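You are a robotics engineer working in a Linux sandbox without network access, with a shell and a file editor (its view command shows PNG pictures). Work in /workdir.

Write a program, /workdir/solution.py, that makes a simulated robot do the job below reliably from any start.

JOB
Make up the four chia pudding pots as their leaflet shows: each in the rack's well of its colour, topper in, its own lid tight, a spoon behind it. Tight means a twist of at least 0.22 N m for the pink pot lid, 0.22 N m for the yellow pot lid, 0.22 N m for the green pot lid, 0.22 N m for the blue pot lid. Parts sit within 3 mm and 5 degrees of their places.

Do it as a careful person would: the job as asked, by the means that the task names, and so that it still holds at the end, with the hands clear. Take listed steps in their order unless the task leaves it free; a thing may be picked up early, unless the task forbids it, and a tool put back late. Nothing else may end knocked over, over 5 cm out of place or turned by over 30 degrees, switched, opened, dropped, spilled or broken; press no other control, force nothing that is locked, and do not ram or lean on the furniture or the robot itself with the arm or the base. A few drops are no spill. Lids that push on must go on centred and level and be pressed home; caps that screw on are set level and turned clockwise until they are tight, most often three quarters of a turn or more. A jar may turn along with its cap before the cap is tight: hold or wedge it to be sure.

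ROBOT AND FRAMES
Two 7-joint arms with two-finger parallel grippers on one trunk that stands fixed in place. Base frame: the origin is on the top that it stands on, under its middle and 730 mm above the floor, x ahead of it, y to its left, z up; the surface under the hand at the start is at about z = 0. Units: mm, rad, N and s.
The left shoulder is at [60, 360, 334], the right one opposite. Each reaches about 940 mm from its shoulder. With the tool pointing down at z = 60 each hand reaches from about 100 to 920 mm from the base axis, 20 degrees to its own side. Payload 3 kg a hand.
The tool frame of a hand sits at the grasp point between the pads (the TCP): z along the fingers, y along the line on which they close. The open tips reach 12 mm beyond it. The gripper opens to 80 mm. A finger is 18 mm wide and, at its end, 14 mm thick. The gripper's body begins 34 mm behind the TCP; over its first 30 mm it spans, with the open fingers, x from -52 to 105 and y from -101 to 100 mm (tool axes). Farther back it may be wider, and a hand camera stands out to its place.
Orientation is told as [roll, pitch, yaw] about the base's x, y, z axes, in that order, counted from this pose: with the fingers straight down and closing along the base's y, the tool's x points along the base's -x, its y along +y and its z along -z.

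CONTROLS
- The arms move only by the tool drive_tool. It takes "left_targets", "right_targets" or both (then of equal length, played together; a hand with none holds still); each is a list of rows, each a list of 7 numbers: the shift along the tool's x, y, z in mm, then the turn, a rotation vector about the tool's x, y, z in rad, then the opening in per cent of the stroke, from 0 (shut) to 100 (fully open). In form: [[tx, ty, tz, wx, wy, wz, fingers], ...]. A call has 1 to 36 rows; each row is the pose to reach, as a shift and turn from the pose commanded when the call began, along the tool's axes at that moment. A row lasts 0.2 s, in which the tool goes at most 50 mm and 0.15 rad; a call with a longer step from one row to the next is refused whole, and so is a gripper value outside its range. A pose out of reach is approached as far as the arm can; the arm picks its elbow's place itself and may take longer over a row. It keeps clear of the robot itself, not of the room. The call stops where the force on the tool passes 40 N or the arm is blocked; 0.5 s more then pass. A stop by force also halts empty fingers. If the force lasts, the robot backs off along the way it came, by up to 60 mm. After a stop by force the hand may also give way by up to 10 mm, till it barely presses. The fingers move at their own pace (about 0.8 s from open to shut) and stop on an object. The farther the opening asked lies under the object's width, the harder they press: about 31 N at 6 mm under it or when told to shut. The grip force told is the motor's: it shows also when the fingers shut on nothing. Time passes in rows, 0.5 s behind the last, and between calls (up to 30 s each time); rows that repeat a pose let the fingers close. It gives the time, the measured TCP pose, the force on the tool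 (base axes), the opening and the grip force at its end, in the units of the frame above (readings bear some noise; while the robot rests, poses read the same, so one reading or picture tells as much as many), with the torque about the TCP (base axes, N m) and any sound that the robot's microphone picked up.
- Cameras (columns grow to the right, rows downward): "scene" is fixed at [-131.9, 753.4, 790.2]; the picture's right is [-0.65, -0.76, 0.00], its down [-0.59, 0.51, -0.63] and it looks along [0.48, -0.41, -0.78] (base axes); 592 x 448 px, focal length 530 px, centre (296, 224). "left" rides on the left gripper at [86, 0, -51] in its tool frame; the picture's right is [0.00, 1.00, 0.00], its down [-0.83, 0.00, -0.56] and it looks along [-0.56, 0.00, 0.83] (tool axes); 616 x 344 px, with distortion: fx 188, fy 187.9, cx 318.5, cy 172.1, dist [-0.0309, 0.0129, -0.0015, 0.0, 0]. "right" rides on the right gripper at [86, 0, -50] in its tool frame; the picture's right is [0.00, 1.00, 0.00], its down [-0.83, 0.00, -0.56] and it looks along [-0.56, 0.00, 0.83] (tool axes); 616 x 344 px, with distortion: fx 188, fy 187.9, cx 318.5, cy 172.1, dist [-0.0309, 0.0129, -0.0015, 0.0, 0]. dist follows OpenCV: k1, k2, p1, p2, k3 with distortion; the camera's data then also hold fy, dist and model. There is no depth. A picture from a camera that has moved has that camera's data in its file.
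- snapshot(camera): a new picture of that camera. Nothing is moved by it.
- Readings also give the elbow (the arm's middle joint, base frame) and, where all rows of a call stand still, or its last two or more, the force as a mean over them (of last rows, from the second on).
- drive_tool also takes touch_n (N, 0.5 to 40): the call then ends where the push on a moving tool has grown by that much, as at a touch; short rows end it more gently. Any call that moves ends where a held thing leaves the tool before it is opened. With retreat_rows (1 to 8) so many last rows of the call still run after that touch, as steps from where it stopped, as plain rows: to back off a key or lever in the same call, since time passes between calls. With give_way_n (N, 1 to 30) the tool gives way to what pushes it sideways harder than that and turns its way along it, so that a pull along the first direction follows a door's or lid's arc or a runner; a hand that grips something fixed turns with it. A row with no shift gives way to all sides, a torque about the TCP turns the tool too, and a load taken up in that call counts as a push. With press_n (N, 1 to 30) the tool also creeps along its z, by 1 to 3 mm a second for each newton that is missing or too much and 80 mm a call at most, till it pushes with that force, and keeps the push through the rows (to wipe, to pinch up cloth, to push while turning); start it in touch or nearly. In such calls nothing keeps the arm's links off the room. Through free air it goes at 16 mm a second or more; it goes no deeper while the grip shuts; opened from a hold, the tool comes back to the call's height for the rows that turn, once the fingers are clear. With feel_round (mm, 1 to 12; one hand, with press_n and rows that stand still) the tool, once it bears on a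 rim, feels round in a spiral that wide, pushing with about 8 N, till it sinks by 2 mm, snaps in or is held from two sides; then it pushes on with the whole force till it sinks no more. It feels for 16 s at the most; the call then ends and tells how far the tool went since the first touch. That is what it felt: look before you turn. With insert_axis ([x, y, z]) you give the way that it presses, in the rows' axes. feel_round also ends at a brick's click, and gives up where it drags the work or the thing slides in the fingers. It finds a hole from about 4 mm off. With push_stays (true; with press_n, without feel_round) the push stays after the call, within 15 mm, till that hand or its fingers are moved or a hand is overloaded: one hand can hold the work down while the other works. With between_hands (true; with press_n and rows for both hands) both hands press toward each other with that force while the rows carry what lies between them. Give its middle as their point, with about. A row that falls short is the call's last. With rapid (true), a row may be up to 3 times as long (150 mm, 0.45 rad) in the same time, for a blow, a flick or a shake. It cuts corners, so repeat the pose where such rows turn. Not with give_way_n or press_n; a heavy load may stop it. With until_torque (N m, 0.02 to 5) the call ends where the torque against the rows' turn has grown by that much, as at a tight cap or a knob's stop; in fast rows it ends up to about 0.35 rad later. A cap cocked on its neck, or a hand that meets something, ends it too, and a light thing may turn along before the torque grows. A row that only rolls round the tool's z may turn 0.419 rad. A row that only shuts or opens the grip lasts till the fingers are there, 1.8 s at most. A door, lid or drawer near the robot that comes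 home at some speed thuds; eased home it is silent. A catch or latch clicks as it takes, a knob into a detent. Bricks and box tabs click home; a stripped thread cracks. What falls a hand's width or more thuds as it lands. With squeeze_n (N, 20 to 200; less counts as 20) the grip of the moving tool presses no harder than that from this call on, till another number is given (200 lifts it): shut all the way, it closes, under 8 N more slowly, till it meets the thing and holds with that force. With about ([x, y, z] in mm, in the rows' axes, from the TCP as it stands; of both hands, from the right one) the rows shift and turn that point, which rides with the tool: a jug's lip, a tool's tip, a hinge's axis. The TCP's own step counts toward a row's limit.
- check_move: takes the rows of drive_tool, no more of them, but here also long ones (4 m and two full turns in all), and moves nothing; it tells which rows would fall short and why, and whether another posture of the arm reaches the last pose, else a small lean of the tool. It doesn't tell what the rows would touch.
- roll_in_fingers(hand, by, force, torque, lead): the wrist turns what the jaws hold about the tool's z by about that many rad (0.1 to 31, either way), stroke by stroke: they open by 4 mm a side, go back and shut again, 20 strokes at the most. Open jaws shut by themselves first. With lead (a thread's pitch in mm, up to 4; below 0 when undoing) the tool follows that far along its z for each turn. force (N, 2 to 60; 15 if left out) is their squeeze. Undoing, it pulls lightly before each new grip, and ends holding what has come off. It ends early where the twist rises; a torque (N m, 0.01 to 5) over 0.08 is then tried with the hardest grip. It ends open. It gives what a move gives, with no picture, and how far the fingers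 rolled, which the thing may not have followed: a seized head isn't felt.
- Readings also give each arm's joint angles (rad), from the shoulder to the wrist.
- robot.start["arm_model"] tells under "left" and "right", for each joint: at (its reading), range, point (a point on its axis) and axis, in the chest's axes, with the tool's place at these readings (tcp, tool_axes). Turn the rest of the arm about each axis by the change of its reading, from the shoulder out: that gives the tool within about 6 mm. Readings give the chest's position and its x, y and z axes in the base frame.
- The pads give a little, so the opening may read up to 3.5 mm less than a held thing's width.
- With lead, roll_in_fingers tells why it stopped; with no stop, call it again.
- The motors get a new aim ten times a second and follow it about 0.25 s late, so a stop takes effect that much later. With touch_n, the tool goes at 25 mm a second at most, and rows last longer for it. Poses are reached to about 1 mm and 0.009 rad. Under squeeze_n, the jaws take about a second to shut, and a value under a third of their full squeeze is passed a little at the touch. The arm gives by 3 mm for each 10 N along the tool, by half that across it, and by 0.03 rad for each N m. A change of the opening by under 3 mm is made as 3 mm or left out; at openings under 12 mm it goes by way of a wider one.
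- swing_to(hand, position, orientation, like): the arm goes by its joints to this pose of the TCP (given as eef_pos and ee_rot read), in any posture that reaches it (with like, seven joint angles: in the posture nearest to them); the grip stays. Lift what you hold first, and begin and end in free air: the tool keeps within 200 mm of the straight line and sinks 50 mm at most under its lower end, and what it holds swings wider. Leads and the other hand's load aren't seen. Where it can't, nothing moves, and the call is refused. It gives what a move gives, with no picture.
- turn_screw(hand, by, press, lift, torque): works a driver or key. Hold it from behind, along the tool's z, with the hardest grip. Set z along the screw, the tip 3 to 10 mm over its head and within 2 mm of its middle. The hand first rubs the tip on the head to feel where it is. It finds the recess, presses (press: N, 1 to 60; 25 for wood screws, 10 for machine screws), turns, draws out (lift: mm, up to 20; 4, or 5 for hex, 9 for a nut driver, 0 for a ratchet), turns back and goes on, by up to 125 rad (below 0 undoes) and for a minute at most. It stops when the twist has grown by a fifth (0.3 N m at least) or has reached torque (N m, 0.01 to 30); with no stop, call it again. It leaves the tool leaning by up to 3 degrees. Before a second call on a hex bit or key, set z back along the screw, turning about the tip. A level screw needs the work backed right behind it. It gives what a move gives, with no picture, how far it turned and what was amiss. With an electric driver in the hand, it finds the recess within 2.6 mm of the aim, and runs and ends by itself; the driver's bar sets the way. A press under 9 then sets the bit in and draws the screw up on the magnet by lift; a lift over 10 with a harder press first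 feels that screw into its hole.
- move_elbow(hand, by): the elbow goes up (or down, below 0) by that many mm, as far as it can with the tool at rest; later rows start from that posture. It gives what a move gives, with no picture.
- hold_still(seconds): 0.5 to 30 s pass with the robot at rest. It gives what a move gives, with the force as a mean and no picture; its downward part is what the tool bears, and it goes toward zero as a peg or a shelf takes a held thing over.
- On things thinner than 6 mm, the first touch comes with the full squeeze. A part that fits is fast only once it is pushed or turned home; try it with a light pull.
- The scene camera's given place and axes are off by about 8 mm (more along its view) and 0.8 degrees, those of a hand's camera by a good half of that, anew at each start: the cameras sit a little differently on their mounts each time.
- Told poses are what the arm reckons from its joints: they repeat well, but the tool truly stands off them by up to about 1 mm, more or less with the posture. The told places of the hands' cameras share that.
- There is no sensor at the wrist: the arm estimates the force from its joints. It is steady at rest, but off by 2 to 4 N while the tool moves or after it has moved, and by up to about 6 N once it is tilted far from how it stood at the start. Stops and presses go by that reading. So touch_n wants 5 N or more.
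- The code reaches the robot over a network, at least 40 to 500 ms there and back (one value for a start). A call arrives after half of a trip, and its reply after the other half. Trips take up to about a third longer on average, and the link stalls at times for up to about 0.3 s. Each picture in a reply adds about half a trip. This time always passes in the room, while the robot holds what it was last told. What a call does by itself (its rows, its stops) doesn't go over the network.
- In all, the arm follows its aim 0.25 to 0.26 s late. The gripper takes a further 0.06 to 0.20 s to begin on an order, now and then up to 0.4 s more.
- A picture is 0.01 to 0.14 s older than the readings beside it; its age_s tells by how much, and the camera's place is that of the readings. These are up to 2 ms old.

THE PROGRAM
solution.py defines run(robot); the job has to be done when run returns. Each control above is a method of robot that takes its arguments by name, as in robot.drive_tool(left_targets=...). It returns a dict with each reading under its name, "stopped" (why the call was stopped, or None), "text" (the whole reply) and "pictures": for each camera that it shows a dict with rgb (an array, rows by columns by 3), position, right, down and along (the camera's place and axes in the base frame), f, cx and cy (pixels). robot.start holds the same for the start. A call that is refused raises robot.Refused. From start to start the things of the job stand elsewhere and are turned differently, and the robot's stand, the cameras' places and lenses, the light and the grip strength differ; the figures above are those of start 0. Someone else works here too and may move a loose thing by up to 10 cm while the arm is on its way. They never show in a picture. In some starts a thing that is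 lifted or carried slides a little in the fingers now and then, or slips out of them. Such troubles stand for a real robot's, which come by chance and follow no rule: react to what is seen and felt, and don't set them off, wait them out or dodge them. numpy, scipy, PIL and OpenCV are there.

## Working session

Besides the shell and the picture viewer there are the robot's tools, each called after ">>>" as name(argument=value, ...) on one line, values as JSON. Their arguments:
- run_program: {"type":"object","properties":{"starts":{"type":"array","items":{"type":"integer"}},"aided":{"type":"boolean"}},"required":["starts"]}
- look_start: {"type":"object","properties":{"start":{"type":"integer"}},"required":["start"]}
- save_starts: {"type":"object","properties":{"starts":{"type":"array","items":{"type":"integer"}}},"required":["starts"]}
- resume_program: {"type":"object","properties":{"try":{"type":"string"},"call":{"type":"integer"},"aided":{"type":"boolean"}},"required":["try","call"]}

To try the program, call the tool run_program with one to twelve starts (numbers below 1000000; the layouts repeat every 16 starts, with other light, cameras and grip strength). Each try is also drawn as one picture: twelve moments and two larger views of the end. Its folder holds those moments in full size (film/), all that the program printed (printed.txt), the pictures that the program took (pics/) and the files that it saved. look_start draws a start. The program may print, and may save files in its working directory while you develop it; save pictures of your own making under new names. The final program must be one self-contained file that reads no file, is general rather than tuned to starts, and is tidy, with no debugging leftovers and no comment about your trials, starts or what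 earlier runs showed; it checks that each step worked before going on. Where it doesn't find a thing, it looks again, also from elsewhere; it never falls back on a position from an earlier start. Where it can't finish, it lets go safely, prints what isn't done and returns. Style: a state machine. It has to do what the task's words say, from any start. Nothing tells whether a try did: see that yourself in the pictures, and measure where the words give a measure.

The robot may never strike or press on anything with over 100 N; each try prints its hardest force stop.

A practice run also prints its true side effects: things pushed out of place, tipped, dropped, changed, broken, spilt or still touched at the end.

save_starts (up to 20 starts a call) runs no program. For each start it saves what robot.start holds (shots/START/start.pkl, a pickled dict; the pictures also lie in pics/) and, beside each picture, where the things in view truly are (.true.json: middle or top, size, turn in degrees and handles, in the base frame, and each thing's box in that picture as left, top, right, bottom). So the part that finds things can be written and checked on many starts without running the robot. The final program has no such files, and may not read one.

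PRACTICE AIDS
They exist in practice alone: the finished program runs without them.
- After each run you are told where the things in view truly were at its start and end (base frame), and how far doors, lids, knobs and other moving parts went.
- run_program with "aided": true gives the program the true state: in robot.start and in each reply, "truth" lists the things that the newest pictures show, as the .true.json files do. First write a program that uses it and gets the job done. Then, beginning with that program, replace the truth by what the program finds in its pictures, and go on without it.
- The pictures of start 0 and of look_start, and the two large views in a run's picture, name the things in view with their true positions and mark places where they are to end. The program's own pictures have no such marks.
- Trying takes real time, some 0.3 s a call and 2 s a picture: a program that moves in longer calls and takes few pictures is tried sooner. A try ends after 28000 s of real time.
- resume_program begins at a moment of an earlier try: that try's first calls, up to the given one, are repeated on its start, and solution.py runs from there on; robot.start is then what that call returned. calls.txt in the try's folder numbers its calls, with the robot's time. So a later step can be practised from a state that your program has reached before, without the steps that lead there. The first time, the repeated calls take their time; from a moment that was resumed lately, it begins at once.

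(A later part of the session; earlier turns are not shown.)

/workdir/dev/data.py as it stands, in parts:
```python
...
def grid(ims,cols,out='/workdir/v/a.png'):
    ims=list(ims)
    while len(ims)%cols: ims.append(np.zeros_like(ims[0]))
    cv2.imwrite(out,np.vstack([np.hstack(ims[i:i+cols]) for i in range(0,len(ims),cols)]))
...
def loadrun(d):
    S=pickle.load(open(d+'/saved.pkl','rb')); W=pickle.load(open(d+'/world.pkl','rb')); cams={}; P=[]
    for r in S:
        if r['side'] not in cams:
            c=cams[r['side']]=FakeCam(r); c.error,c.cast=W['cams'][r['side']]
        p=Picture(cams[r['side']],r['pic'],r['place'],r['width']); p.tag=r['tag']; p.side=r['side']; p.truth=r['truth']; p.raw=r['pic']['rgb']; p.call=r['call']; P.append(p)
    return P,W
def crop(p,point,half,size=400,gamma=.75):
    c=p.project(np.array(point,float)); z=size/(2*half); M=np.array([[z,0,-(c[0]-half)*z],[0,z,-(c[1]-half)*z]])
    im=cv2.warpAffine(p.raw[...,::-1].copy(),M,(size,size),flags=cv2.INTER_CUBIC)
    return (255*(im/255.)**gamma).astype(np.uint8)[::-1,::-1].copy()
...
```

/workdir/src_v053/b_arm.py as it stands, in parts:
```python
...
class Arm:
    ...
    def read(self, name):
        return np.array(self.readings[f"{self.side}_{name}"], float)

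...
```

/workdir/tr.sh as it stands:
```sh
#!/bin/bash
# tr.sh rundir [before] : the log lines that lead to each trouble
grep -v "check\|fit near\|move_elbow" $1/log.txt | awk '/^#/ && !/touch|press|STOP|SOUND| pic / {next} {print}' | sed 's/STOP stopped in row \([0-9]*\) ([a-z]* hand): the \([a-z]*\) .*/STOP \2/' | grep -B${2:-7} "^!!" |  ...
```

>>> run_program(starts=[1045,1050,1055,1056,1057,1058,1059,1060,1061,1062,1063,1064])

```text
start 1045: the program ran to its end; ended at 1797 s after 684 calls; force stops 0; side effects: none; picture: runs/054_start1045/film.png
truly, at the start (base frame, mm): white pot rack middle [323.0, 50.0, 20.0], turned -90.0 degrees; pink pudding pot middle [360.0, -259.0, 39.0], turned -105.0 degrees; bamboo spoon middle [467.0, 124.0, 20.0], turned 83.0 degrees; yellow pudding pot middle [494.0, 216.0, 39.0], turned -113.0 degrees; granola topper middle [186.0, 226.0, 13.0], turned -123.0 degrees; bamboo spoon middle [461.0, 79.0, 20.0], turned 83.0 degrees; green pudding pot middle [347.0, 357.0, 39.0], turned -94.0 degrees; strawberry topper middle [324.0, 285.0, 13.0], turned -90.0 degrees; bamboo spoon middle [456.0, 33.0, 20.0], turned 83.0 degrees; blue pudding pot middle [424.0, -115.0, 39.0], turned -67.0 degrees; granola topper middle [330.0, -174.0, 13.0], turned -86.0 degrees; bamboo spoon middle [450.0, -12.0, 20.0], turned 83.0 degrees; pink pot lid middle [233.0, 368.0, 14.0], turned -80.0 degrees; yellow pot lid middle [219.0, -96.0, 14.0], turned -97.0 degrees; green pot lid middle [552.0, -267.0, 14.0], turned -115.0 degrees; blue pot lid middle [487.0, 322.0, 14.0], turned -61.0 degrees
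truly, at the end (base frame, mm): white pot rack middle [324.0, 50.0, 20.0], turned -90.0 degrees; pink pudding pot middle [310.0, 179.0, 45.0], turned 150.0 degrees; strawberry topper middle [309.0, 180.0, 84.0], turned 178.0 degrees; bamboo spoon middle [364.0, -79.0, 66.0], turned 90.0 degrees; yellow pudding pot middle [309.0, 94.0, 45.0], turned -72.0 degrees; granola topper middle [309.0, -79.0, 84.0], turned 171.0 degrees; bamboo spoon middle [365.0, 179.0, 66.0], turned 90.0 degrees; green pudding pot middle [309.0, 8.0, 45.0], turned 22.0 degrees; strawberry topper middle [309.0, 8.0, 84.0], turned 179.0 degrees; bamboo spoon middle [365.0, 93.0, 66.0], turned 90.0 degrees; blue pudding pot middle [309.0, -79.0, 45.0], turned -102.0 degrees; granola topper middle [309.0, 93.0, 84.0], turned -145.0 degrees; bamboo spoon middle [364.0, 7.0, 66.0], turned 89.0 degrees; pink pot lid middle [310.0, 179.0, 86.0], turned -172.0 degrees; yellow pot lid middle [309.0, 94.0, 86.0], turned 127.0 degrees; green pot lid middle [309.0, 8.0, 86.0], turned -176.0 degrees
topper in the pink pot: the fingers closed to 0 mm instead of on the strawberry topper
All four pots are made up.

start 1050: the program ran to its end; ended at 1573 s after 716 calls; force stops 1, the hardest at 40 N; side effects: none; picture: runs/054_start1050/film.png
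truly, at the start (base frame, mm): white pot rack middle [323.0, 350.0, 20.0], turned -90.0 degrees; pink pudding pot middle [345.0, 40.0, 39.0], turned -95.0 degrees; strawberry topper middle [141.0, 47.0, 13.0], turned 139.0 degrees; bamboo spoon middle [468.0, 425.0, 20.0], turned 86.0 degrees; yellow pudding pot middle [500.0, 567.0, 39.0], turned -99.0 degrees; granola topper middle [174.0, 485.0, 13.0], turned -77.0 degrees; bamboo spoon middle [466.0, 379.0, 20.0], turned 86.0 degrees; green pudding pot middle [365.0, 651.0, 39.0], turned -70.0 degrees; strawberry topper middle [232.0, 578.0, 13.0], turned -88.0 degrees; bamboo spoon middle [463.0, 333.0, 20.0], turned 86.0 degrees; blue pudding pot middle [462.0, 134.0, 39.0], turned -60.0 degrees; granola topper middle [362.0, 118.0, 13.0], turned -88.0 degrees; bamboo spoon middle [460.0, 287.0, 20.0], turned 86.0 degrees; pink pot lid middle [118.0, 635.0, 14.0], turned -112.0 degrees; green pot lid middle [554.0, 29.0, 14.0], turned -93.0 degrees; blue pot lid middle [469.0, 659.0, 14.0], turned 104.0 degrees
truly, at the end (base frame, mm): white pot rack middle [324.0, 351.0, 20.0], turned -91.0 degrees; pink pudding pot middle [310.0, 481.0, 45.0], turned -89.0 degrees; strawberry topper middle [310.0, 309.0, 84.0], turned 61.0 degrees; bamboo spoon middle [363.0, 222.0, 66.0], turned 90.0 degrees; yellow pudding pot middle [310.0, 395.0, 45.0], turned -18.0 degrees; granola topper middle [308.0, 223.0, 84.0], turned 72.0 degrees; bamboo spoon middle [365.0, 394.0, 66.0], turned 90.0 degrees; green pudding pot middle [309.0, 309.0, 45.0], turned 105.0 degrees; strawberry topper middle [311.0, 481.0, 84.0], turned 128.0 degrees; bamboo spoon middle [365.0, 480.0, 66.0], turned 90.0 degrees; blue pudding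 pot middle [308.0, 223.0, 45.0], turned -160.0 degrees; granola topper middle [310.0, 395.0, 84.0], turned -93.0 degrees; bamboo spoon middle [364.0, 308.0, 66.0], turned 90.0 degrees; pink pot lid middle [310.0, 481.0, 86.0], turned -24.0 degrees; yellow pot lid middle [310.0, 395.0, 86.0], turned 89.0 degrees; green pot lid middle [309.0, 309.0, 86.0], turned 172.0 degrees
All four pots are made up.

start 1055: the program ran to its end; ended at 1679 s after 699 calls; force stops 0; side effects: none; picture: runs/054_start1055/film.png
truly, at the start (base frame, mm): white pot rack middle [300.0, 50.0, 20.0], turned -89.0 degrees; pink pudding pot middle [325.0, -255.0, 39.0], turned -90.0 degrees; strawberry topper middle [177.0, -263.0, 13.0], turned 40.0 degrees; bamboo spoon middle [463.0, 152.0, 20.0], turned 77.0 degrees; yellow pudding pot middle [415.0, 266.0, 39.0], turned -102.0 degrees; granola topper middle [134.0, 144.0, 13.0], turned -55.0 degrees; bamboo spoon middle [453.0, 107.0, 20.0], turned 77.0 degrees; green pudding pot middle [324.0, 363.0, 39.0], turned -69.0 degrees; strawberry topper middle [327.0, 276.0, 13.0], turned -109.0 degrees; bamboo spoon middle [442.0, 62.0, 20.0], turned 77.0 degrees; blue pudding pot middle [443.0, -121.0, 39.0], turned -94.0 degrees; granola topper middle [343.0, -172.0, 13.0], turned 108.0 degrees; bamboo spoon middle [432.0, 17.0, 20.0], turned 77.0 degrees; pink pot lid middle [220.0, 345.0, 14.0], turned -96.0 degrees; yellow pot lid middle [185.0, -146.0, 14.0], turned -118.0 degrees; green pot lid middle [505.0, -279.0, 14.0], turned -67.0 degrees
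truly, at the end (base frame, mm): white pot rack middle [302.0, 51.0, 20.0], turned -90.0 degrees; pink pudding pot middle [287.0, 180.0, 45.0], turned 157.0 degrees; strawberry topper middle [287.0, 9.0, 84.0], turned -44.0 degrees; bamboo spoon middle [345.0, -79.0, 66.0], turned 91.0 degrees; yellow pudding pot middle [287.0, 95.0, 45.0], turned -154.0 degrees; granola topper middle [288.0, -78.0, 84.0], turned -106.0 degrees; bamboo spoon middle [342.0, 8.0, 66.0], turned 90.0 degrees; green pudding pot middle [287.0, 9.0, 45.0], turned 167.0 degrees; strawberry topper middle [287.0, 180.0, 84.0], turned -152.0 degrees; bamboo spoon middle [342.0, 94.0, 66.0], turned 91.0 degrees; blue pudding pot middle [288.0, -78.0, 45.0], turned 174.0 degrees; granola topper middle [287.0, 95.0, 84.0], turned 106.0 degrees; bamboo spoon middle [342.0, 181.0, 66.0], turned 90.0 degrees; pink pot lid middle [287.0, 180.0, 86.0], turned 53.0 degrees; yellow pot lid middle [287.0, 95.0, 86.0], turned 83.0 degrees; green pot lid middle [287.0, 9.0, 86.0], turned -157.0 degrees
topper in the blue pot: the fingers closed to 0 mm instead of on the granola topper
All four pots are made up.

start 1056: the program ran to its end; ended at 1970 s after 1070 calls; force stops 5, the hardest at 42 N; side effects: none; picture: runs/054_start1056/film.png
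truly, at the start (base frame, mm): white pot rack middle [323.0, 250.0, 20.0], turned -90.0 degrees; pink pudding pot middle [370.0, -64.0, 39.0], turned -104.0 degrees; strawberry topper middle [281.0, -59.0, 13.0], turned 85.0 degrees; bamboo spoon middle [470.0, 319.0, 20.0], turned 90.0 degrees; yellow pudding pot middle [441.0, 415.0, 39.0], turned -78.0 degrees; granola topper middle [213.0, 480.0, 13.0], turned -117.0 degrees; bamboo spoon middle [470.0, 273.0, 20.0], turned 90.0 degrees; green pudding pot middle [310.0, 547.0, 39.0], turned 106.0 degrees; strawberry topper middle [345.0, 470.0, 13.0], turned -93.0 degrees; bamboo spoon middle [471.0, 227.0, 20.0], turned 90.0 degrees; blue pudding pot middle [429.0, 97.0, 39.0], turned -107.0 degrees; granola topper middle [323.0, 11.0, 13.0], turned -89.0 degrees; bamboo spoon middle [471.0, 181.0, 20.0], turned 90.0 degrees; yellow pot lid middle [153.0, 148.0, 14.0], turned -113.0 degrees; green pot lid middle [506.0, -87.0, 14.0], turned 72.0 degrees; blue pot lid middle [460.0, 560.0, 14.0], turned -71.0 degrees
truly, at the end (base frame, mm): white pot rack middle [327.0, 248.0, 20.0], turned -90.0 degrees; pink pudding pot middle [312.0, 377.0, 45.0], turned 86.0 degrees; strawberry topper middle [312.0, 205.0, 84.0], turned -98.0 degrees; bamboo spoon middle [367.0, 204.0, 66.0], turned 89.0 degrees; granola topper middle [312.0, 118.0, 84.0], turned 75.0 degrees; bamboo spoon middle [415.0, 484.0, 4.0], turned -17.0 degrees; strawberry topper middle [312.0, 377.0, 84.0], turned 146.0 degrees; bamboo spoon middle [368.0, 291.0, 66.0], turned 90.0 degrees; blue pudding pot middle [312.0, 118.0, 45.0], turned 176.0 degrees; granola topper middle [313.0, 291.0, 84.0], turned -119.0 degrees; bamboo spoon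 middle [367.0, 119.0, 66.0], turned 90.0 degrees; pink pot lid middle [312.0, 377.0, 86.0], turned 33.0 degrees; yellow pot lid middle [313.0, 291.0, 86.0], turned 110.0 degrees; green pot lid middle [312.0, 206.0, 86.0], turned -126.0 degrees; blue pot lid middle [312.0, 118.0, 86.0], turned 44.0 degrees; grey spoon comb middle [455.0, 250.0, 10.0], turned -90.0 degrees
spoon facing the pink pot: the fingers closed to 0 mm instead of on the spoon
spoon behind the pink pot: the part has not been found
spoon behind the pink pot: the part has not been found
spoon behind the pink pot: the part has not been found
spoon behind the pink pot: the part has not been found
Not done: spoon behind the pink pot; spoon facing the pink pot

start 1057: the program ran to its end; ended at 2249 s after 879 calls; force stops 0; side effects: none; picture: runs/054_start1057/film.png
truly, at the start (base frame, mm): white pot rack middle [334.0, 148.0, 20.0], turned -90.0 degrees; pink pudding pot middle [390.0, -167.0, 39.0], turned -106.0 degrees; strawberry topper middle [110.0, -144.0, 13.0], turned -77.0 degrees; bamboo spoon middle [466.0, 183.0, 20.0], turned 89.0 degrees; yellow pudding pot middle [449.0, 326.0, 39.0], turned -119.0 degrees; granola topper middle [195.0, 371.0, 13.0], turned -103.0 degrees; bamboo spoon middle [465.0, 137.0, 20.0], turned 89.0 degrees; green pudding pot middle [377.0, 461.0, 39.0], turned -89.0 degrees; strawberry topper middle [227.0, 295.0, 13.0], turned -85.0 degrees; bamboo spoon middle [464.0, 91.0, 20.0], turned 89.0 degrees; blue pudding pot middle [478.0, -68.0, 39.0], turned -109.0 degrees; granola topper middle [347.0, -84.0, 13.0], turned -163.0 degrees; bamboo spoon middle [463.0, 45.0, 20.0], turned 89.0 degrees; pink pot lid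 middle [198.0, 465.0, 14.0], turned -78.0 degrees; yellow pot lid middle [240.0, -107.0, 14.0], turned -66.0 degrees; green pot lid middle [470.0, -173.0, 14.0], turned 0.0 degrees
truly, at the end (base frame, mm): white pot rack middle [336.0, 149.0, 20.0], turned -89.0 degrees; pink pudding pot middle [319.0, 278.0, 45.0], turned 77.0 degrees; strawberry topper middle [67.0, -59.0, 13.0], turned -73.0 degrees; bamboo spoon middle [374.0, 278.0, 66.0], turned 91.0 degrees; yellow pudding pot middle [321.0, 191.0, 45.0], turned 91.0 degrees; granola topper middle [323.0, 19.0, 84.0], turned 153.0 degrees; bamboo spoon middle [376.0, 192.0, 66.0], turned 91.0 degrees; green pudding pot middle [306.0, 105.0, 44.0], turned -105.0 degrees; strawberry topper middle [319.0, 279.0, 84.0], turned -57.0 degrees; bamboo spoon middle [464.0, 91.0, 20.0], turned 89.0 degrees; blue pudding pot middle [323.0, 19.0, 45.0], turned -144.0 degrees; granola topper middle [321.0, 191.0, 84.0], turned 103.0 degrees; bamboo spoon middle [378.0, 20.0, 66.0], turned 91.0 degrees; pink pot lid middle [319.0, 278.0, 86.0], turned 34.0 degrees; yellow pot lid middle [321.0, 191.0, 86.0], turned 20.0 degrees; green pot lid middle [470.0, -173.0, 14.0], turned 0.0 degrees
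Looking round: the fingers closed to 0 mm instead of on the strawberry topper
green pot in its well: the left arm was stopped on its way (stopped in row 16 (left hand): the held thing left the tool; the commanded pose is now the measured one)
green pot in its well: the part has not been found
green pot in its well: the part has not been found
green pot in its well: the part has not been found
green pot in its well: the part has not been found
topper in the pink pot: the right arm was stopped on its way (stopped in row 4 (right hand): the held thing left the tool; the commanded pose is now the measured one)
Not done: green pot in its well; topper in the green pot; green lid on; green lid tight; spoon behind the green pot; spoon facing the green pot

start 1058: the program ran to its end; ended at 1580 s after 714 calls; force stops 0; side effects: none; picture: runs/054_start1058/film.png
truly, at the start (base frame, mm): white pot rack middle [272.0, 51.0, 20.0], turned -89.0 degrees; pink pudding pot middle [300.0, -273.0, 39.0], turned -83.0 degrees; bamboo spoon middle [421.0, 119.0, 20.0], turned 90.0 degrees; yellow pudding pot middle [399.0, 185.0, 39.0], turned -94.0 degrees; bamboo spoon middle [421.0, 73.0, 20.0], turned 90.0 degrees; green pudding pot middle [270.0, 363.0, 39.0], turned -152.0 degrees; strawberry topper middle [151.0, 137.0, 13.0], turned -80.0 degrees; bamboo spoon middle [421.0, 27.0, 20.0], turned 90.0 degrees; blue pudding pot middle [436.0, -142.0, 39.0], turned -96.0 degrees; granola topper middle [345.0, -196.0, 13.0], turned -92.0 degrees; bamboo spoon middle [421.0, -19.0, 20.0], turned 90.0 degrees; pink pot lid middle [161.0, 250.0, 14.0], turned -168.0 degrees; yellow pot lid middle [199.0, -205.0, 14.0], turned -123.0 degrees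; green pot lid middle [458.0, -279.0, 14.0], turned -88.0 degrees; blue pot lid middle [431.0, 360.0, 14.0], turned -31.0 degrees; silver pole middle [363.0, -360.0, 80.0], turned -90.0 degrees
truly, at the end (base frame, mm): white pot rack middle [275.0, 49.0, 20.0], turned -89.0 degrees; pink pudding pot middle [258.0, 178.0, 45.0], turned 149.0 degrees; strawberry topper middle [257.0, 178.0, 84.0], turned 156.0 degrees; bamboo spoon middle [315.0, 92.0, 66.0], turned 91.0 degrees; yellow pudding pot middle [260.0, 91.0, 45.0], turned -168.0 degrees; granola topper middle [262.0, -81.0, 84.0], turned 164.0 degrees; bamboo spoon middle [314.0, 178.0, 66.0], turned 91.0 degrees; green pudding pot middle [260.0, 6.0, 45.0], turned 81.0 degrees; strawberry topper middle [260.0, 6.0, 84.0], turned -67.0 degrees; bamboo spoon middle [315.0, 7.0, 66.0], turned 91.0 degrees; blue pudding pot middle [262.0, -81.0, 45.0], turned 142.0 degrees; granola topper middle [259.0, 91.0, 84.0], turned -107.0 degrees; bamboo spoon middle [316.0, -80.0, 66.0], turned 91.0 degrees; pink pot lid middle [258.0, 178.0, 86.0], turned 66.0 degrees; yellow pot lid middle [260.0, 91.0, 86.0], turned 6.0 degrees; green pot lid middle [260.0, 6.0, 86.0], turned 88.0 degrees
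All four pots are made up.

start 1059: the program ran to its end; ended at 1795 s after 754 calls; force stops 1, the hardest at 42 N; side effects: none; picture: runs/054_start1059/film.png
truly, at the start (base frame, mm): white pot rack middle [323.0, 150.0, 20.0], turned -90.0 degrees; pink pudding pot middle [320.0, -150.0, 39.0], turned -79.0 degrees; bamboo spoon middle [457.0, 176.0, 20.0], turned 89.0 degrees; yellow pudding pot middle [478.0, 306.0, 39.0], turned -102.0 degrees; granola topper middle [164.0, 242.0, 13.0], turned -110.0 degrees; bamboo spoon middle [457.0, 130.0, 20.0], turned 89.0 degrees; green pudding pot middle [326.0, 476.0, 39.0], turned 101.0 degrees; strawberry topper middle [201.0, 332.0, 13.0], turned -74.0 degrees; bamboo spoon middle [456.0, 84.0, 20.0], turned 89.0 degrees; blue pudding pot middle [460.0, -54.0, 39.0], turned -94.0 degrees; granola topper middle [384.0, -67.0, 13.0], turned -101.0 degrees; bamboo spoon middle [456.0, 38.0, 20.0], turned 89.0 degrees; pink pot lid middle [193.0, 431.0, 14.0], turned -27.0 degrees; yellow pot lid middle [230.0, -91.0, 14.0], turned -54.0 degrees; green pot lid middle [514.0, -184.0, 14.0], turned -111.0 degrees; blue pot lid middle [445.0, 406.0, 14.0], turned -114.0 degrees
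truly, at the end (base frame, mm): white pot rack middle [327.0, 144.0, 20.0], turned -97.0 degrees; pink pudding pot middle [328.0, 274.0, 45.0], turned -178.0 degrees; strawberry topper middle [308.0, 102.0, 84.0], turned -83.0 degrees; bamboo spoon middle [352.0, 10.0, 66.0], turned 83.0 degrees; yellow pudding pot middle [318.0, 188.0, 45.0], turned -157.0 degrees; granola topper middle [298.0, 17.0, 84.0], turned 176.0 degrees; bamboo spoon middle [362.0, 96.0, 66.0], turned 83.0 degrees; green pudding pot middle [308.0, 103.0, 45.0], turned -31.0 degrees; strawberry topper middle [329.0, 274.0, 84.0], turned -138.0 degrees; bamboo spoon middle [373.0, 181.0, 66.0], turned 84.0 degrees; blue pudding pot middle [297.0, 17.0, 45.0], turned 155.0 degrees; granola topper middle [318.0, 188.0, 84.0], turned -135.0 degrees; bamboo spoon middle [383.0, 267.0, 66.0], turned 83.0 degrees; pink pot lid middle [328.0, 274.0, 86.0], turned 162.0 degrees; yellow pot lid middle [318.0, 188.0, 86.0], turned 84.0 degrees; green pot lid middle [308.0, 103.0, 86.0], turned 143.0 degrees
pink pot in its well: the pink pot does not go in
All four pots are made up.

start 1060: the program ran to its end; ended at 1504 s after 710 calls; force stops 0; side effects: none; picture: runs/054_start1060/film.png
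truly, at the start (base frame, mm): white pot rack middle [323.0, 350.0, 20.0], turned -90.0 degrees; pink pudding pot middle [392.0, 34.0, 39.0], turned -29.0 degrees; strawberry topper middle [108.0, 161.0, 13.0], turned 166.0 degrees; bamboo spoon middle [460.0, 412.0, 20.0], turned 92.0 degrees; yellow pudding pot middle [484.0, 493.0, 39.0], turned -86.0 degrees; granola topper middle [128.0, 526.0, 13.0], turned -92.0 degrees; bamboo spoon middle [461.0, 366.0, 20.0], turned 92.0 degrees; green pudding pot middle [341.0, 666.0, 39.0], turned -91.0 degrees; strawberry topper middle [363.0, 590.0, 13.0], turned -66.0 degrees; bamboo spoon middle [463.0, 320.0, 20.0], turned 92.0 degrees; blue pudding pot middle [444.0, 184.0, 39.0], turned -60.0 degrees; granola topper middle [353.0, 135.0, 13.0], turned -93.0 degrees; bamboo spoon middle [464.0, 274.0, 20.0], turned 92.0 degrees; pink pot lid middle [152.0, 626.0, 14.0], turned -82.0 degrees; green pot lid middle [499.0, 51.0, 14.0], turned -70.0 degrees; blue pot lid middle [548.0, 645.0, 14.0], turned -94.0 degrees
truly, at the end (base frame, mm): white pot rack middle [324.0, 350.0, 20.0], turned -90.0 degrees; pink pudding pot middle [308.0, 479.0, 45.0], turned -120.0 degrees; strawberry topper middle [309.0, 308.0, 84.0], turned 138.0 degrees; bamboo spoon middle [366.0, 392.0, 66.0], turned 90.0 degrees; yellow pudding pot middle [309.0, 394.0, 45.0], turned 43.0 degrees; granola topper middle [309.0, 394.0, 84.0], turned -153.0 degrees; bamboo spoon middle [363.0, 479.0, 66.0], turned 91.0 degrees; green pudding pot middle [309.0, 308.0, 45.0], turned 100.0 degrees; strawberry topper middle [307.0, 479.0, 84.0], turned -136.0 degrees; bamboo spoon middle [365.0, 221.0, 66.0], turned 90.0 degrees; blue pudding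 pot middle [311.0, 221.0, 45.0], turned -163.0 degrees; granola topper middle [310.0, 221.0, 84.0], turned -143.0 degrees; bamboo spoon middle [365.0, 308.0, 66.0], turned 91.0 degrees; pink pot lid middle [308.0, 479.0, 86.0], turned 91.0 degrees; yellow pot lid middle [309.0, 394.0, 86.0], turned 161.0 degrees; green pot lid middle [309.0, 308.0, 86.0], turned -176.0 degrees
topper in the yellow pot: the fingers closed to 0 mm instead of on the granola topper
All four pots are made up.

start 1061: the program ran to its end; ended at 1762 s after 694 calls; force stops 0; side effects: none; picture: runs/054_start1061/film.png
truly, at the start (base frame, mm): white pot rack middle [323.0, 50.0, 20.0], turned -90.0 degrees; pink pudding pot middle [360.0, -259.0, 39.0], turned -105.0 degrees; strawberry topper middle [154.0, -242.0, 13.0], turned -107.0 degrees; bamboo spoon middle [467.0, 124.0, 20.0], turned 83.0 degrees; yellow pudding pot middle [494.0, 216.0, 39.0], turned -113.0 degrees; granola topper middle [186.0, 226.0, 13.0], turned -123.0 degrees; bamboo spoon middle [461.0, 79.0, 20.0], turned 83.0 degrees; green pudding pot middle [347.0, 357.0, 39.0], turned -94.0 degrees; strawberry topper middle [324.0, 285.0, 13.0], turned -90.0 degrees; bamboo spoon middle [456.0, 33.0, 20.0], turned 83.0 degrees; blue pudding pot middle [424.0, -115.0, 39.0], turned -67.0 degrees; granola topper middle [330.0, -174.0, 13.0], turned -86.0 degrees; bamboo spoon middle [450.0, -12.0, 20.0], turned 83.0 degrees; pink pot lid middle [233.0, 368.0, 14.0], turned -80.0 degrees; yellow pot lid middle [219.0, -96.0, 14.0], turned -97.0 degrees; green pot lid middle [552.0, -267.0, 14.0], turned -115.0 degrees
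truly, at the end (base frame, mm): white pot rack middle [326.0, 49.0, 20.0], turned -90.0 degrees; pink pudding pot middle [312.0, 179.0, 45.0], turned 134.0 degrees; strawberry topper middle [311.0, 7.0, 84.0], turned -166.0 degrees; bamboo spoon middle [367.0, 92.0, 66.0], turned 90.0 degrees; yellow pudding pot middle [311.0, 93.0, 45.0], turned 167.0 degrees; granola topper middle [312.0, -80.0, 84.0], turned 155.0 degrees; bamboo spoon middle [370.0, 177.0, 66.0], turned 90.0 degrees; green pudding pot middle [311.0, 7.0, 45.0], turned 31.0 degrees; strawberry topper middle [311.0, 179.0, 84.0], turned -152.0 degrees; bamboo spoon middle [366.0, -79.0, 66.0], turned 90.0 degrees; blue pudding pot middle [312.0, -80.0, 45.0], turned -121.0 degrees; granola topper middle [311.0, 93.0, 84.0], turned 91.0 degrees; bamboo spoon middle [367.0, 6.0, 66.0], turned 90.0 degrees; pink pot lid middle [312.0, 179.0, 86.0], turned 61.0 degrees; yellow pot lid middle [311.0, 93.0, 86.0], turned 33.0 degrees; green pot lid middle [311.0, 7.0, 86.0], turned -172.0 degrees
All four pots are made up.

start 1062: the program ran to its end; ended at 1511 s after 705 calls; force stops 0; side effects: none; picture: runs/054_start1062/film.png
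truly, at the start (base frame, mm): white pot rack middle [314.0, 152.0, 20.0], turned -91.0 degrees; strawberry topper middle [169.0, -140.0, 13.0], turned 91.0 degrees; bamboo spoon middle [473.0, 203.0, 20.0], turned 88.0 degrees; yellow pudding pot middle [491.0, 304.0, 39.0], turned -74.0 degrees; granola topper middle [181.0, 267.0, 13.0], turned -94.0 degrees; bamboo spoon middle [471.0, 157.0, 20.0], turned 88.0 degrees; green pudding pot middle [393.0, 454.0, 39.0], turned -62.0 degrees; strawberry topper middle [313.0, 402.0, 13.0], turned -90.0 degrees; bamboo spoon middle [469.0, 111.0, 20.0], turned 88.0 degrees; blue pudding pot middle [501.0, -45.0, 39.0], turned -92.0 degrees; bamboo spoon middle [467.0, 65.0, 20.0], turned 88.0 degrees; pink pot lid middle [212.0, 469.0, 14.0], turned -92.0 degrees; yellow pot lid middle [164.0, -47.0, 14.0], turned -73.0 degrees; green pot lid middle [477.0, -153.0, 14.0], turned -85.0 degrees; blue pot lid middle [483.0, 406.0, 14.0], turned -104.0 degrees; pudding leaflet middle [633.0, 175.0, 89.0], turned -90.0 degrees
truly, at the end (base frame, mm): white pot rack middle [317.0, 151.0, 20.0], turned -91.0 degrees; pink pudding pot middle [305.0, 280.0, 45.0], turned 143.0 degrees; strawberry topper middle [303.0, 108.0, 84.0], turned 13.0 degrees; bamboo spoon middle [360.0, 279.0, 66.0], turned 88.0 degrees; yellow pudding pot middle [303.0, 194.0, 45.0], turned -19.0 degrees; granola topper middle [301.0, 22.0, 84.0], turned -168.0 degrees; bamboo spoon middle [359.0, 193.0, 66.0], turned 89.0 degrees; green pudding pot middle [302.0, 108.0, 45.0], turned 162.0 degrees; strawberry topper middle [305.0, 280.0, 84.0], turned 171.0 degrees; bamboo spoon middle [356.0, 21.0, 66.0], turned 89.0 degrees; blue pudding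 pot middle [301.0, 22.0, 45.0], turned 155.0 degrees; granola topper middle [303.0, 194.0, 84.0], turned -75.0 degrees; bamboo spoon middle [357.0, 107.0, 66.0], turned 89.0 degrees; pink pot lid middle [305.0, 280.0, 86.0], turned 32.0 degrees; yellow pot lid middle [303.0, 194.0, 86.0], turned 74.0 degrees; green pot lid middle [302.0, 108.0, 86.0], turned 138.0 degrees
All four pots are made up.

start 1063: the program ran to its end; ended at 2152 s after 779 calls; force stops 0; side effects: none; picture: runs/054_start1063/film.png
truly, at the start (base frame, mm): white pot rack middle [273.0, 100.0, 20.0], turned -90.0 degrees; pink pudding pot middle [271.0, -204.0, 39.0], turned -111.0 degrees; strawberry topper middle [89.0, -203.0, 13.0], turned -65.0 degrees; bamboo spoon middle [421.0, 191.0, 20.0], turned 87.0 degrees; yellow pudding pot middle [407.0, 286.0, 39.0], turned -120.0 degrees; granola topper middle [72.0, 212.0, 13.0], turned -61.0 degrees; bamboo spoon middle [419.0, 145.0, 20.0], turned 87.0 degrees; green pudding pot middle [306.0, 407.0, 39.0], turned -61.0 degrees; strawberry topper middle [165.0, 243.0, 13.0], turned -76.0 degrees; bamboo spoon middle [416.0, 99.0, 20.0], turned 87.0 degrees; blue pudding pot middle [436.0, -60.0, 39.0], turned -120.0 degrees; granola topper middle [313.0, -120.0, 13.0], turned -86.0 degrees; bamboo spoon middle [414.0, 53.0, 20.0], turned 87.0 degrees; pink pot lid middle [180.0, 381.0, 14.0], turned -90.0 degrees; yellow pot lid middle [106.0, -8.0, 14.0], turned -90.0 degrees; green pot lid middle [473.0, -194.0, 14.0], turned -71.0 degrees
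truly, at the end (base frame, mm): white pot rack middle [275.0, 100.0, 20.0], turned -90.0 degrees; pink pudding pot middle [261.0, 229.0, 45.0], turned 92.0 degrees; strawberry topper middle [261.0, 56.0, 84.0], turned -75.0 degrees; bamboo spoon middle [316.0, 229.0, 66.0], turned 89.0 degrees; yellow pudding pot middle [260.0, 143.0, 45.0], turned 148.0 degrees; granola topper middle [262.0, -29.0, 84.0], turned -119.0 degrees; bamboo spoon middle [316.0, 143.0, 66.0], turned 90.0 degrees; green pudding pot middle [260.0, 57.0, 45.0], turned -131.0 degrees; strawberry topper middle [260.0, 229.0, 84.0], turned 166.0 degrees; bamboo spoon middle [317.0, -29.0, 66.0], turned 90.0 degrees; blue pudding pot middle [262.0, -29.0, 45.0], turned -169.0 degrees; granola topper middle [260.0, 143.0, 84.0], turned -139.0 degrees; bamboo spoon middle [414.0, 53.0, 20.0], turned 87.0 degrees; pink pot lid middle [261.0, 229.0, 86.0], turned 56.0 degrees; yellow pot lid middle [260.0, 143.0, 86.0], turned -160.0 degrees; green pot lid middle [434.0, -221.0, 14.0], turned 49.0 degrees
green lid on: the right arm was stopped on its way (stopped in row 5 (right hand): the held thing left the tool; the commanded pose is now the measured one)
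green lid on: the green lid is not where it was
green lid on: the green lid is not where it was
green lid on: the green lid is not where it was
green lid on: the green lid is not where it was
Not done: green lid on; green lid tight; spoon behind the green pot; spoon facing the green pot

start 1064: the program ran to its end; ended at 1635 s after 732 calls; force stops 0; side effects: none; picture: runs/054_start1064/film.png
truly, at the start (base frame, mm): white pot rack middle [323.0, 250.0, 20.0], turned -90.0 degrees; pink pudding pot middle [333.0, -55.0, 39.0], turned -93.0 degrees; strawberry topper middle [139.0, -22.0, 13.0], turned -114.0 degrees; bamboo spoon middle [464.0, 313.0, 20.0], turned 89.0 degrees; yellow pudding pot middle [499.0, 389.0, 39.0], turned -93.0 degrees; granola topper middle [209.0, 349.0, 13.0], turned -27.0 degrees; bamboo spoon middle [463.0, 267.0, 20.0], turned 89.0 degrees; green pudding pot middle [427.0, 444.0, 39.0], turned -93.0 degrees; strawberry topper middle [343.0, 480.0, 13.0], turned -103.0 degrees; bamboo spoon middle [463.0, 221.0, 20.0], turned 89.0 degrees; blue pudding pot middle [453.0, 60.0, 39.0], turned -117.0 degrees; granola topper middle [365.0, 27.0, 13.0], turned -86.0 degrees; bamboo spoon middle [462.0, 175.0, 20.0], turned 89.0 degrees; yellow pot lid middle [195.0, 131.0, 14.0], turned -103.0 degrees; green pot lid middle [548.0, -56.0, 14.0], turned -83.0 degrees; blue pot lid middle [520.0, 567.0, 14.0], turned -63.0 degrees
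truly, at the end (base frame, mm): white pot rack middle [325.0, 250.0, 20.0], turned -90.0 degrees; pink pudding pot middle [310.0, 379.0, 45.0], turned 135.0 degrees; strawberry topper middle [310.0, 207.0, 84.0], turned 107.0 degrees; bamboo spoon middle [365.0, 379.0, 66.0], turned 90.0 degrees; yellow pudding pot middle [311.0, 293.0, 45.0], turned -47.0 degrees; granola topper middle [310.0, 122.0, 84.0], turned 12.0 degrees; bamboo spoon middle [365.0, 293.0, 66.0], turned 90.0 degrees; green pudding pot middle [310.0, 207.0, 45.0], turned 138.0 degrees; strawberry topper middle [310.0, 380.0, 84.0], turned 155.0 degrees; bamboo spoon middle [365.0, 207.0, 66.0], turned 90.0 degrees; blue pudding pot middle [310.0, 122.0, 45.0], turned -139.0 degrees; granola topper middle [311.0, 293.0, 84.0], turned -160.0 degrees; bamboo spoon middle [365.0, 121.0, 66.0], turned 90.0 degrees; pink pot lid middle [310.0, 379.0, 86.0], turned -132.0 degrees; yellow pot lid middle [311.0, 293.0, 86.0], turned 46.0 degrees; green pot lid middle [310.0, 207.0, 86.0], turned 41.0 degrees
blue pot in its well: the fingers closed to 0 mm instead of on the blue pot
All four pots are made up.
```

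```bash
cd /workdir && ./tr.sh runs/054_start1063 9 | head -70
```

```text
STATE 348
== fetch green lid on
   approach right green lid [ 472.  -194.6    0. ] cost 0 yaw 20 lean 0
#354 pic 45
   fit green lid [ 472.6 -194.     0. ] d [0.6 0.5 0. ] tilt 0.0 sup 0.93 n 137
#356 r16 t946 [ 472.4 -194.4   48.2] [20.  -0.1] F [-1.9 -0.9  0.9] Mz 0.27 w79.8 touch_n=9
#357 r8 t949 [ 472.5 -194.1   18.4] [20.1  0.1] F [-1.  -0.5  0.9] Mz 0.20 w79.8 touch_n=7.0
== insert green lid on
#361 r13 t957 [417.4 -85.9 140.5] [34.5  0.2] F [-1.1 -0.3  0.1] Mz 0.13 w0.0 STOP held
!! green lid on: the right arm was stopped on its way (stopped in row 5 (right hand): the held thing left the tool; the commanded pose 
--
#519 l7 t1368 [261.8 228.9  92. ] [ 7.4 23.5] F [ 0.6 -1.1  0.2] Mz -0.09 w58.5 press_n=29.0 until_torque=0.26 STOP torque
#522 pic 61
   fit pink lid [261.1 229.4  72.6] d [1.3 0.7 0.6] tilt 0.4 sup 0.76 n 113
   look_at [261.1 229.4  72.6] tilt 0.4 sup 0.76
STATE 522
== fetch green lid on
   approach left green lid [ 432.5 -219.4    0. ] cost 1 yaw 270 lean 0
#527 pic 62
   fit green lid [ 433.8 -220.1    0. ] d [ 1.2 -0.7  0. ] tilt 0.0 sup 0.15 n 22
!! green lid on: the green lid is not where it was
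--
   fit green lid [ 432.6 -219.9    0. ] d [0.6 0.1 0. ] tilt 0.0 sup 0.50 n 227
   fit green lid [ 432.6 -220.     0. ] d [ 0.1 -0.6  0. ] tilt 0.0 sup 0.49 n 223
== stand_up green lid on
== make_room 
STATE 550
== fetch green lid on
   approach left green lid [ 432.6 -219.9    0. ] cost 1 yaw 0 lean 0
#555 pic 67
   fit green lid [ 434.3 -220.1    0. ] d [ 1.7 -0.1  0. ] tilt 0.0 sup 0.30 n 44
!! green lid on: the green lid is not where it was
--
   fit green lid [ 432.7 -219.2    0. ] d [0.7 0.8 0. ] tilt 0.0 sup 0.48 n 199
   fit green lid [ 432.7 -219.2    0. ] d [0.1 0.7 0. ] tilt 0.0 sup 0.48 n 199
== stand_up green lid on
== make_room 
STATE 579
== fetch green lid on
   approach left green lid [ 432.7 -219.2    0. ] cost 18 yaw 230 lean 0
#584 pic 72
   fit green lid [ 433.1 -221.4    0. ] d [ 0.4 -2.2  0. ] tilt 0.0 sup 0.26 n 39
!! green lid on: the green lid is not where it was
--
   fit green lid [ 432.5 -219.5    0. ] d [0.5 0.5 0. ] tilt 0.0 sup 0.49 n 216
   fit green lid [ 432.5 -219.5    0. ] d [-0.2 -0.3  0. ] tilt 0.0 sup 0.48 n 215
== stand_up green lid on
== make_room 
STATE 608
== fetch green lid on
   approach right green lid [ 432.5 -219.5    0. ] cost 28 yaw 350 lean 32
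#615 pic 77
   fit green lid [ 434.6 -220.3    0. ] d [ 2.1 -0.8  0. ] tilt 0.0 sup 0.33 n 40
!! green lid on: the green lid is not where it was
--
   fit rack [275.1 100.1   0. ] d [-0.  -0.1  0. ] tilt 0.0 sup 0.79 n 871
   fit pink lid [260.8 229.6  72.3] d [0.9 0.5 0.3] tilt 0.4 sup 0.85 n 252
   look_at [260.8 229.6  72.3] tilt 0.4 sup 0.85
   fit spoon [317.5 229.5   7.3] d [1.7 0.3 1.3] tilt 1.7 sup 0.73 n 207
   fit spoon [317.5 229.5   7.4] d [ 1.7  0.3 -6.6] tilt 1.7 sup 0.74 n 208
   fit spoon [317.2 229.2  17.9] d [ 1.3 -0.  -4.1] tilt 1.5 sup 0.68 n 192
   fit spoon [316.  229.2  36.2] d [0.2 0.  6.2] tilt 1.1 sup 0.61 n 172
   look_at [317.5 229.5   7.4] tilt 1.7 sup 0.74
== finish spoon facing the blue pot
!! Not done: green lid on; green lid tight; spoon behind the green pot; spoon facing the green pot
```

```bash
cd /workdir && ./tr.sh runs/054_start1057 12 | head -60
```

```text
   fit granola topper [195.5 370.9   0. ] d [-0.5  0.9  0. ] tilt 0.0 sup 0.83 n 358
   fit granola topper [ 112.  -142.2    0. ] d [ 0.  -0.2  0. ] tilt 0.0 sup 0.75 n 302
   fit strawberry topper [195.5 370.9   0. ] d [-0.5  0.9  0. ] tilt 0.0 sup 0.83 n 358
   fit strawberry topper [ 112.  -142.2    0. ] d [ 0.  -0.2  0. ] tilt 0.0 sup 0.75 n 302
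   fit granola topper [195.5 370.9   0. ] d [-0.5  0.9  0. ] tilt 0.0 sup 0.83 n 358
== stand_up 
== make_room 
   approach left strawberry topper [227.8 295.1   0. ] cost 15 yaw 340 lean 32
#54 pic 10
   fit strawberry topper [227.4 295.1   0. ] d [-0.4  0.   0. ] tilt 0.0 sup 1.00 n 72
#56 l16 t157 [227.6 294.7  59.3] [-19.9  31.9] F [0.9 1.1 1.4] Mz 0.05 w69.9 touch_n=9
#57 l8 t159 [226.7 295.2  28.5] [-19.9  31.9] F [-0.4  1.9  1.4] Mz 0.11 w69.9 touch_n=7.0
!! Looking round: the fingers closed to 0 mm instead of on the strawberry topper
--
#136 pic 22
   fit yellow pot [319.5 191.3   5.7] d [ 0.4 -0.8 -0.3] tilt 0.4 sup 0.83 n 48
   look_at [319.5 191.3   5.7] tilt 0.4 sup 0.83
STATE 136
== fetch green pot in its well
   approach left green pot [377.8 462.1   0. ] cost 0 yaw 20 lean 0
#140 pic 23
   fit green pot [376.9 461.7   0. ] d [-0.9 -0.4  0. ] tilt 0.0 sup 0.77 n 46
#142 l16 t397 [376.6 461.   91.9] [20.   0.4] F [-0.7 -0.2  1.2] Mz 0.00 w72.0 touch_n=9
#143 l8 t400 [376.4 462.1  62.1] [20.  -0.1] F [-0.9 -0.3  0.5] Mz 0.06 w72.0 touch_n=7.0
== insert green pot in its well
#147 l17 t409 [319.8 107.1 127.7] [-40.   -0.1] F [ 0.2 -0.7  0.2] Mz -0.02 w6.3 STOP held
!! green pot in its well: the left arm was stopped on its way (stopped in row 16 (left hand): the held thing left the tool; the command
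--
   fit blue pot [321.9  20.1  60.8] d [0.5 0.4 5.9] tilt 2.3 sup 0.97 n 60
   fit blue pot [321.4  19.7  49.9] d [0. 0. 0.] tilt 0.7 sup 0.00 n 0
   measure_load [ 0.3  0.2 61.7] lean -0.2
   fit rack [333.8 147.9   0.1] d [-1.  -0.3  0.1] tilt 0.0 sup 0.84 n 46
   aim [320.   18.8   6.2]
#209 r7 t567 [320.3  19.1  67.6] [59.8 -0. ] F [ 0.2  2.7 -1.9] Mz 0.13 w53.4 touch_n=7.0 STOP force
   short_of -0.3
#212 pic 36
   fit blue pot [320.1  19.    5.5] d [ 0.   0.3 -0.5] tilt 0.1 sup 0.92 n 57
   look_at [320.1  19.    5.5] tilt 0.1 sup 0.92
STATE 212
== fetch green pot in its well
!! green pot in its well: the part has not been found
--
   fit strawberry topper [ 112.3 -142.4    0. ] d [ 0.3 -0.4  0. ] tilt 0.0 sup 0.91 n 196
   fit strawberry topper [ 112.3 -142.4    0. ] d [0.1 0.2 0. ] tilt 0.0 sup 0.91 n 196
   fit granola topper [196.4 370.6   0. ] d [0.4 0.6 0. ] tilt 0.0 sup 0.92 n 266
   fit granola topper [196.4 370.6   0. ] d [-0.1  0.1  0. ] tilt 0.0 sup 0.93 n 267
#244 pic 43
#247 pic 44
#253 pic 45
#256 pic 46
== stand_up green pot in its well
== make_room 
STATE 256
== fetch green pot in its well
!! green pot in its well: the part has not been found
--
   fit strawberry topper [347.8 -83.8   0. ] d [-0.2  0.2  0. ] tilt 0.0 sup 0.94 n 201
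   fit strawberry topper [ 112.3 -142.1    0. ] d [ 0.3 -0.1  0. ] tilt 0.0 sup 0.86 n 186
   fit strawberry topper [ 112.3 -142.1    0. ] d [-0.   0.2  0. ] tilt 0.0 sup 0.86 n 185
   fit granola topper [347.8 -83.8   0. ] d [-0.2  0.2  0. ] tilt 0.0 sup 0.94 n 201
```

```bash
cd /workdir && cat dev/show.py; python3 - <<'E'
exec(open('/workdir/dev/data.py').read())
ims=[]
P,W=loadrun('runs/054_start1063')
for i in (62,67,72,77): ims.append(crop(P[i],(433,-220,14),50,300))
P,W=loadrun('runs/054_start1057')
for i in (24,25,27,29): ims.append(crop(P[i],(306,105,44),55,300))
grid(ims,4)
E
./tr.sh runs/054_start1056 30 | head -32;  grep -n "== insert spoon behind the pink" -A400 runs/054_start1056/log.txt | grep -v "check\|fit near\|move_elbow" | cut -c1-150 | head -40
```

```text
# show.py rundir idx[:x,y,z,half] ...   whole pictures, or crops round a point
exec(open('/workdir/dev/data.py').read())
P,W=loadrun(sys.argv[1]); ims=[]
for a in sys.argv[2:]:
    i,_,r=a.partition(':'); p=P[int(i)]
    if r:
        v=list(map(float,r.split(','))); im=crop(p,v[:3],v[3],320)
    else: im=(255*(p.raw[::-1,::-1,::-1]/255.)**.75).astype(np.uint8).copy()
    cv2.putText(im,i,(3,14),0,.5,(0,255,255),1); ims.append(im)
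grid(ims,4 if ims[0].shape[1]==320 else 2)
   measure_load [47.9  0.9 44.9] lean -54.1
   aim [369.  377.2  30. ]
#772 l5 t1283 [375.9 381.9 100.1] [-149.8  -53.9] F [-2.6 -3.4  1.6] Mz -0.13 w6.6 touch_n=5 STOP force
   short_of 4.9
#773 l3 t1284 [376.1 381.9 100.1] [-149.9  -53.9] F [-1.5 -3.6  1.3] Mz -0.23 w6.6 touch_n=9 STOP force
   short_of 4.9
#776 pic 62
   fit spoon [369.5 376.3   2.3] d [ 0.1 -0.9 -3.7] tilt 2.4 sup 0.24 n 33
   fit spoon [369.  377.2  12.6] d [-0.4 -0.  -1.4] tilt 2.4 sup 0.22 n 31
   fit spoon [369.9 377.2  19.3] d [ 0.5 -0.  -2.7] tilt 1.7 sup 0.25 n 35
   fit spoon [368.7 375.9  34.8] d [-0.7 -1.3  4.8] tilt 1.6 sup 0.23 n 32
   look_at None
#779 pic 63
#787 pic 64
   fit rack [327.  248.3   0. ] d [-3.1 -0.   0. ] tilt 0.0 sup 0.86 n 702
   fit rack [287.7 245.8   0. ] d [-0.5 -0.5  0. ] tilt 0.0 sup 0.17 n 150
   fit rack [327.  248.3   0. ] d [-1.1 -0.   0. ] tilt 0.0 sup 0.85 n 699
   fit pink lid [312.5 377.7  72.4] d [-0.2  0.4  0.4] tilt 0.6 sup 0.79 n 234
   look_at [312.5 377.7  72.4] tilt 0.6 sup 0.79
   fit spoon [369.5 376.4   6.1] d [ 0.8 -0.7  0.1] tilt 1.2 sup 0.35 n 99
   fit spoon [370.1 378.   12.2] d [ 1.4  1.  -1.8] tilt 3.8 sup 0.31 n 88
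   fit spoon [369.4 377.6  22.6] d [0.7 0.6 0.6] tilt 3.3 sup 0.33 n 93
   fit spoon [369.6 376.6  32.3] d [ 0.9 -0.4  2.3] tilt 3.2 sup 0.26 n 73
   look_at [369.5 376.4   6.1] tilt 1.2 sup 0.35
STATE 787
== turn spoon facing the pink pot
   hover_for left lean 0 -60 -> 90
#794 pic 65
   fit rack [328.3 248.6   0.2] d [1.2 0.4 0.2] tilt 0.0 sup 0.72 n 109
#798 l8 t1353 [369.  377.9 113.8] [-59.8  -0.4] F [ 0.8 -2.2 -1.1] Mz 0.18 w21.8 touch_n=7.0
!! spoon facing the pink pot: the fingers closed to 0 mm instead of on the spoon
--
695:== insert spoon behind the pink pot
696-#492 l36 t969 [400.1 342.3 294.6] [-90.1 -15. ] F [-1.  -2.1 -2.1] Mz -0.03 w6.6
697-#493 l27 t975 [367.4 380.2 143.7] [-159.9  -53.8] F [-2.1 -0.7  1.8] Mz 0.11 w6.6
699-#495 pic 57
700-   fit spoon [366.7 380.4  84.1] d [ 0.   0.1 -1.6] tilt 0.8 sup 0.39 n 24
701-   fit spoon [366.5 380.8  81.9] d [-0.2  0.5  1.2] tilt 0.4 sup 0.08 n 5
702-   fit spoon [366.6 380.6  72.8] d [-0.1  0.3 -2.9] tilt 0.5 sup 0.45 n 33
703-   fit spoon [366.7 380.3  72.4] d [0.  0.  1.8] tilt 0.3 sup 0.43 n 32
704-   measure_load [47.9  0.1 35.7] lean -54.1
705-   fit rack [327.  248.    0.6] d [ 0.9 -1.6  0.6] tilt 0.0 sup 0.88 n 379
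707-   aim [368.1 376.8  29.4]
708-#496 l2 t978 [369.4 376.9 104. ] [-159.8  -54. ] F [-3.8 -2.1 -0.6] Mz 0.01 w6.6
709-#497 l2 t979 [368.7 377.2 103.8] [-160.3  -54.2] F [-1.9 -2.3 -0.1] Mz -0.06 w6.6
710-#498 l5 t980 [368.7 377.1  98.6] [-160.3  -54.2] F [-1.7 -2.1  0.7] Mz -0.06 w6.6 touch_n=5 STOP stopped in row 3 (left hand): the force on the to
711-   short_of 9.4
712-   short_of 9.4
713-#499 l2 t981 [368.7 377.3 103.4] [-160.3  -54.2] F [-2.  -3.  -1.5] Mz -0.18 w6.6
714-#500 l2 t982 [370.2 377.5 103.3] [-159.9  -54. ] F [-0.6 -3.4 -0.6] Mz -0.20 w6.6
715-#501 l5 t983 [369.4 377.4  99.1] [-159.9  -53.9] F [-1.6 -2.8  0.4] Mz -0.13 w6.6 touch_n=5 STOP stopped in row 3 (left hand): the force on the to
716-   short_of 9.9
717-   short_of 9.9
718-#502 l2 t984 [369.9 377.3 102.9] [-159.9  -54. ] F [-3.2 -1.9 -0.5] Mz 0.02 w6.6
719-#503 l2 t985 [367.9 376.1 104.7] [-159.9  -54.3] F [-1.1 -2.4 -0.3] Mz -0.02 w6.6
720-#504 l2 t986 [367.  376.6 104.6] [-159.9  -54.3] F [-1.6 -2.6 -0.9] Mz -0.04 w6.6
721-#505 l5 t987 [367.4 376.9  99.9] [-159.8  -53.9] F [-0.9 -2.8 -0.3] Mz -0.03 w6.6 touch_n=5 STOP stopped in row 3 (left hand): the force on the to
722-   short_of 10.7
723-   short_of 10.7
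724-#506 l2 t988 [367.3 376.8 104. ] [-159.9  -54. ] F [-1.9 -3.2 -1.5] Mz -0.23 w6.6
725-#507 l2 t989 [369.6 378.4 103.8] [-160.2  -54.3] F [-4.3 -2.7  0.8] Mz -0.20 w6.6
726-#508 l5 t990 [369.4 378.4  99.8] [-160.1  -54.2] F [-3.1 -3.1  2.1] Mz -0.23 w6.6 touch_n=5 STOP stopped in row 3 (left hand): the force on the to
727-   short_of 10.6
728-   short_of 10.6
729-#509 l2 t991 [369.1 378.5 103.5] [-160.2  -54.1] F [-2.5 -1.   0.8] Mz -0.09 w6.6
730-#510 l2 t992 [369.6 375.8 104.4] [-160.2  -53.9] F [-2.5 -1.9 -1. ] Mz -0.14 w6.6
731-#511 l2 t993 [369.2 375.1 104.4] [-159.6  -54.2] F [-2.3 -0.7 -1. ] Mz -0.09 w6.6
732-#512 l2 t994 [368.9 376.3 104.2] [-160.2  -53.9] F [-3.3 -1.7 -1.1] Mz -0.11 w6.6
733-#513 l5 t996 [368.8 376.7  98.2] [-160.2  -53.9] F [-3.  -2.1  1.3] Mz -0.18 w6.6 touch_n=5 STOP stopped in row 3 (left hand): the force on the to
734-   short_of 9.0
735-   short_of 9.0
736-#514 l2 t997 [368.4 375.5 102.8] [-160.2  -54.1] F [-1.1 -2.1 -1.1] Mz -0.12 w6.6
```

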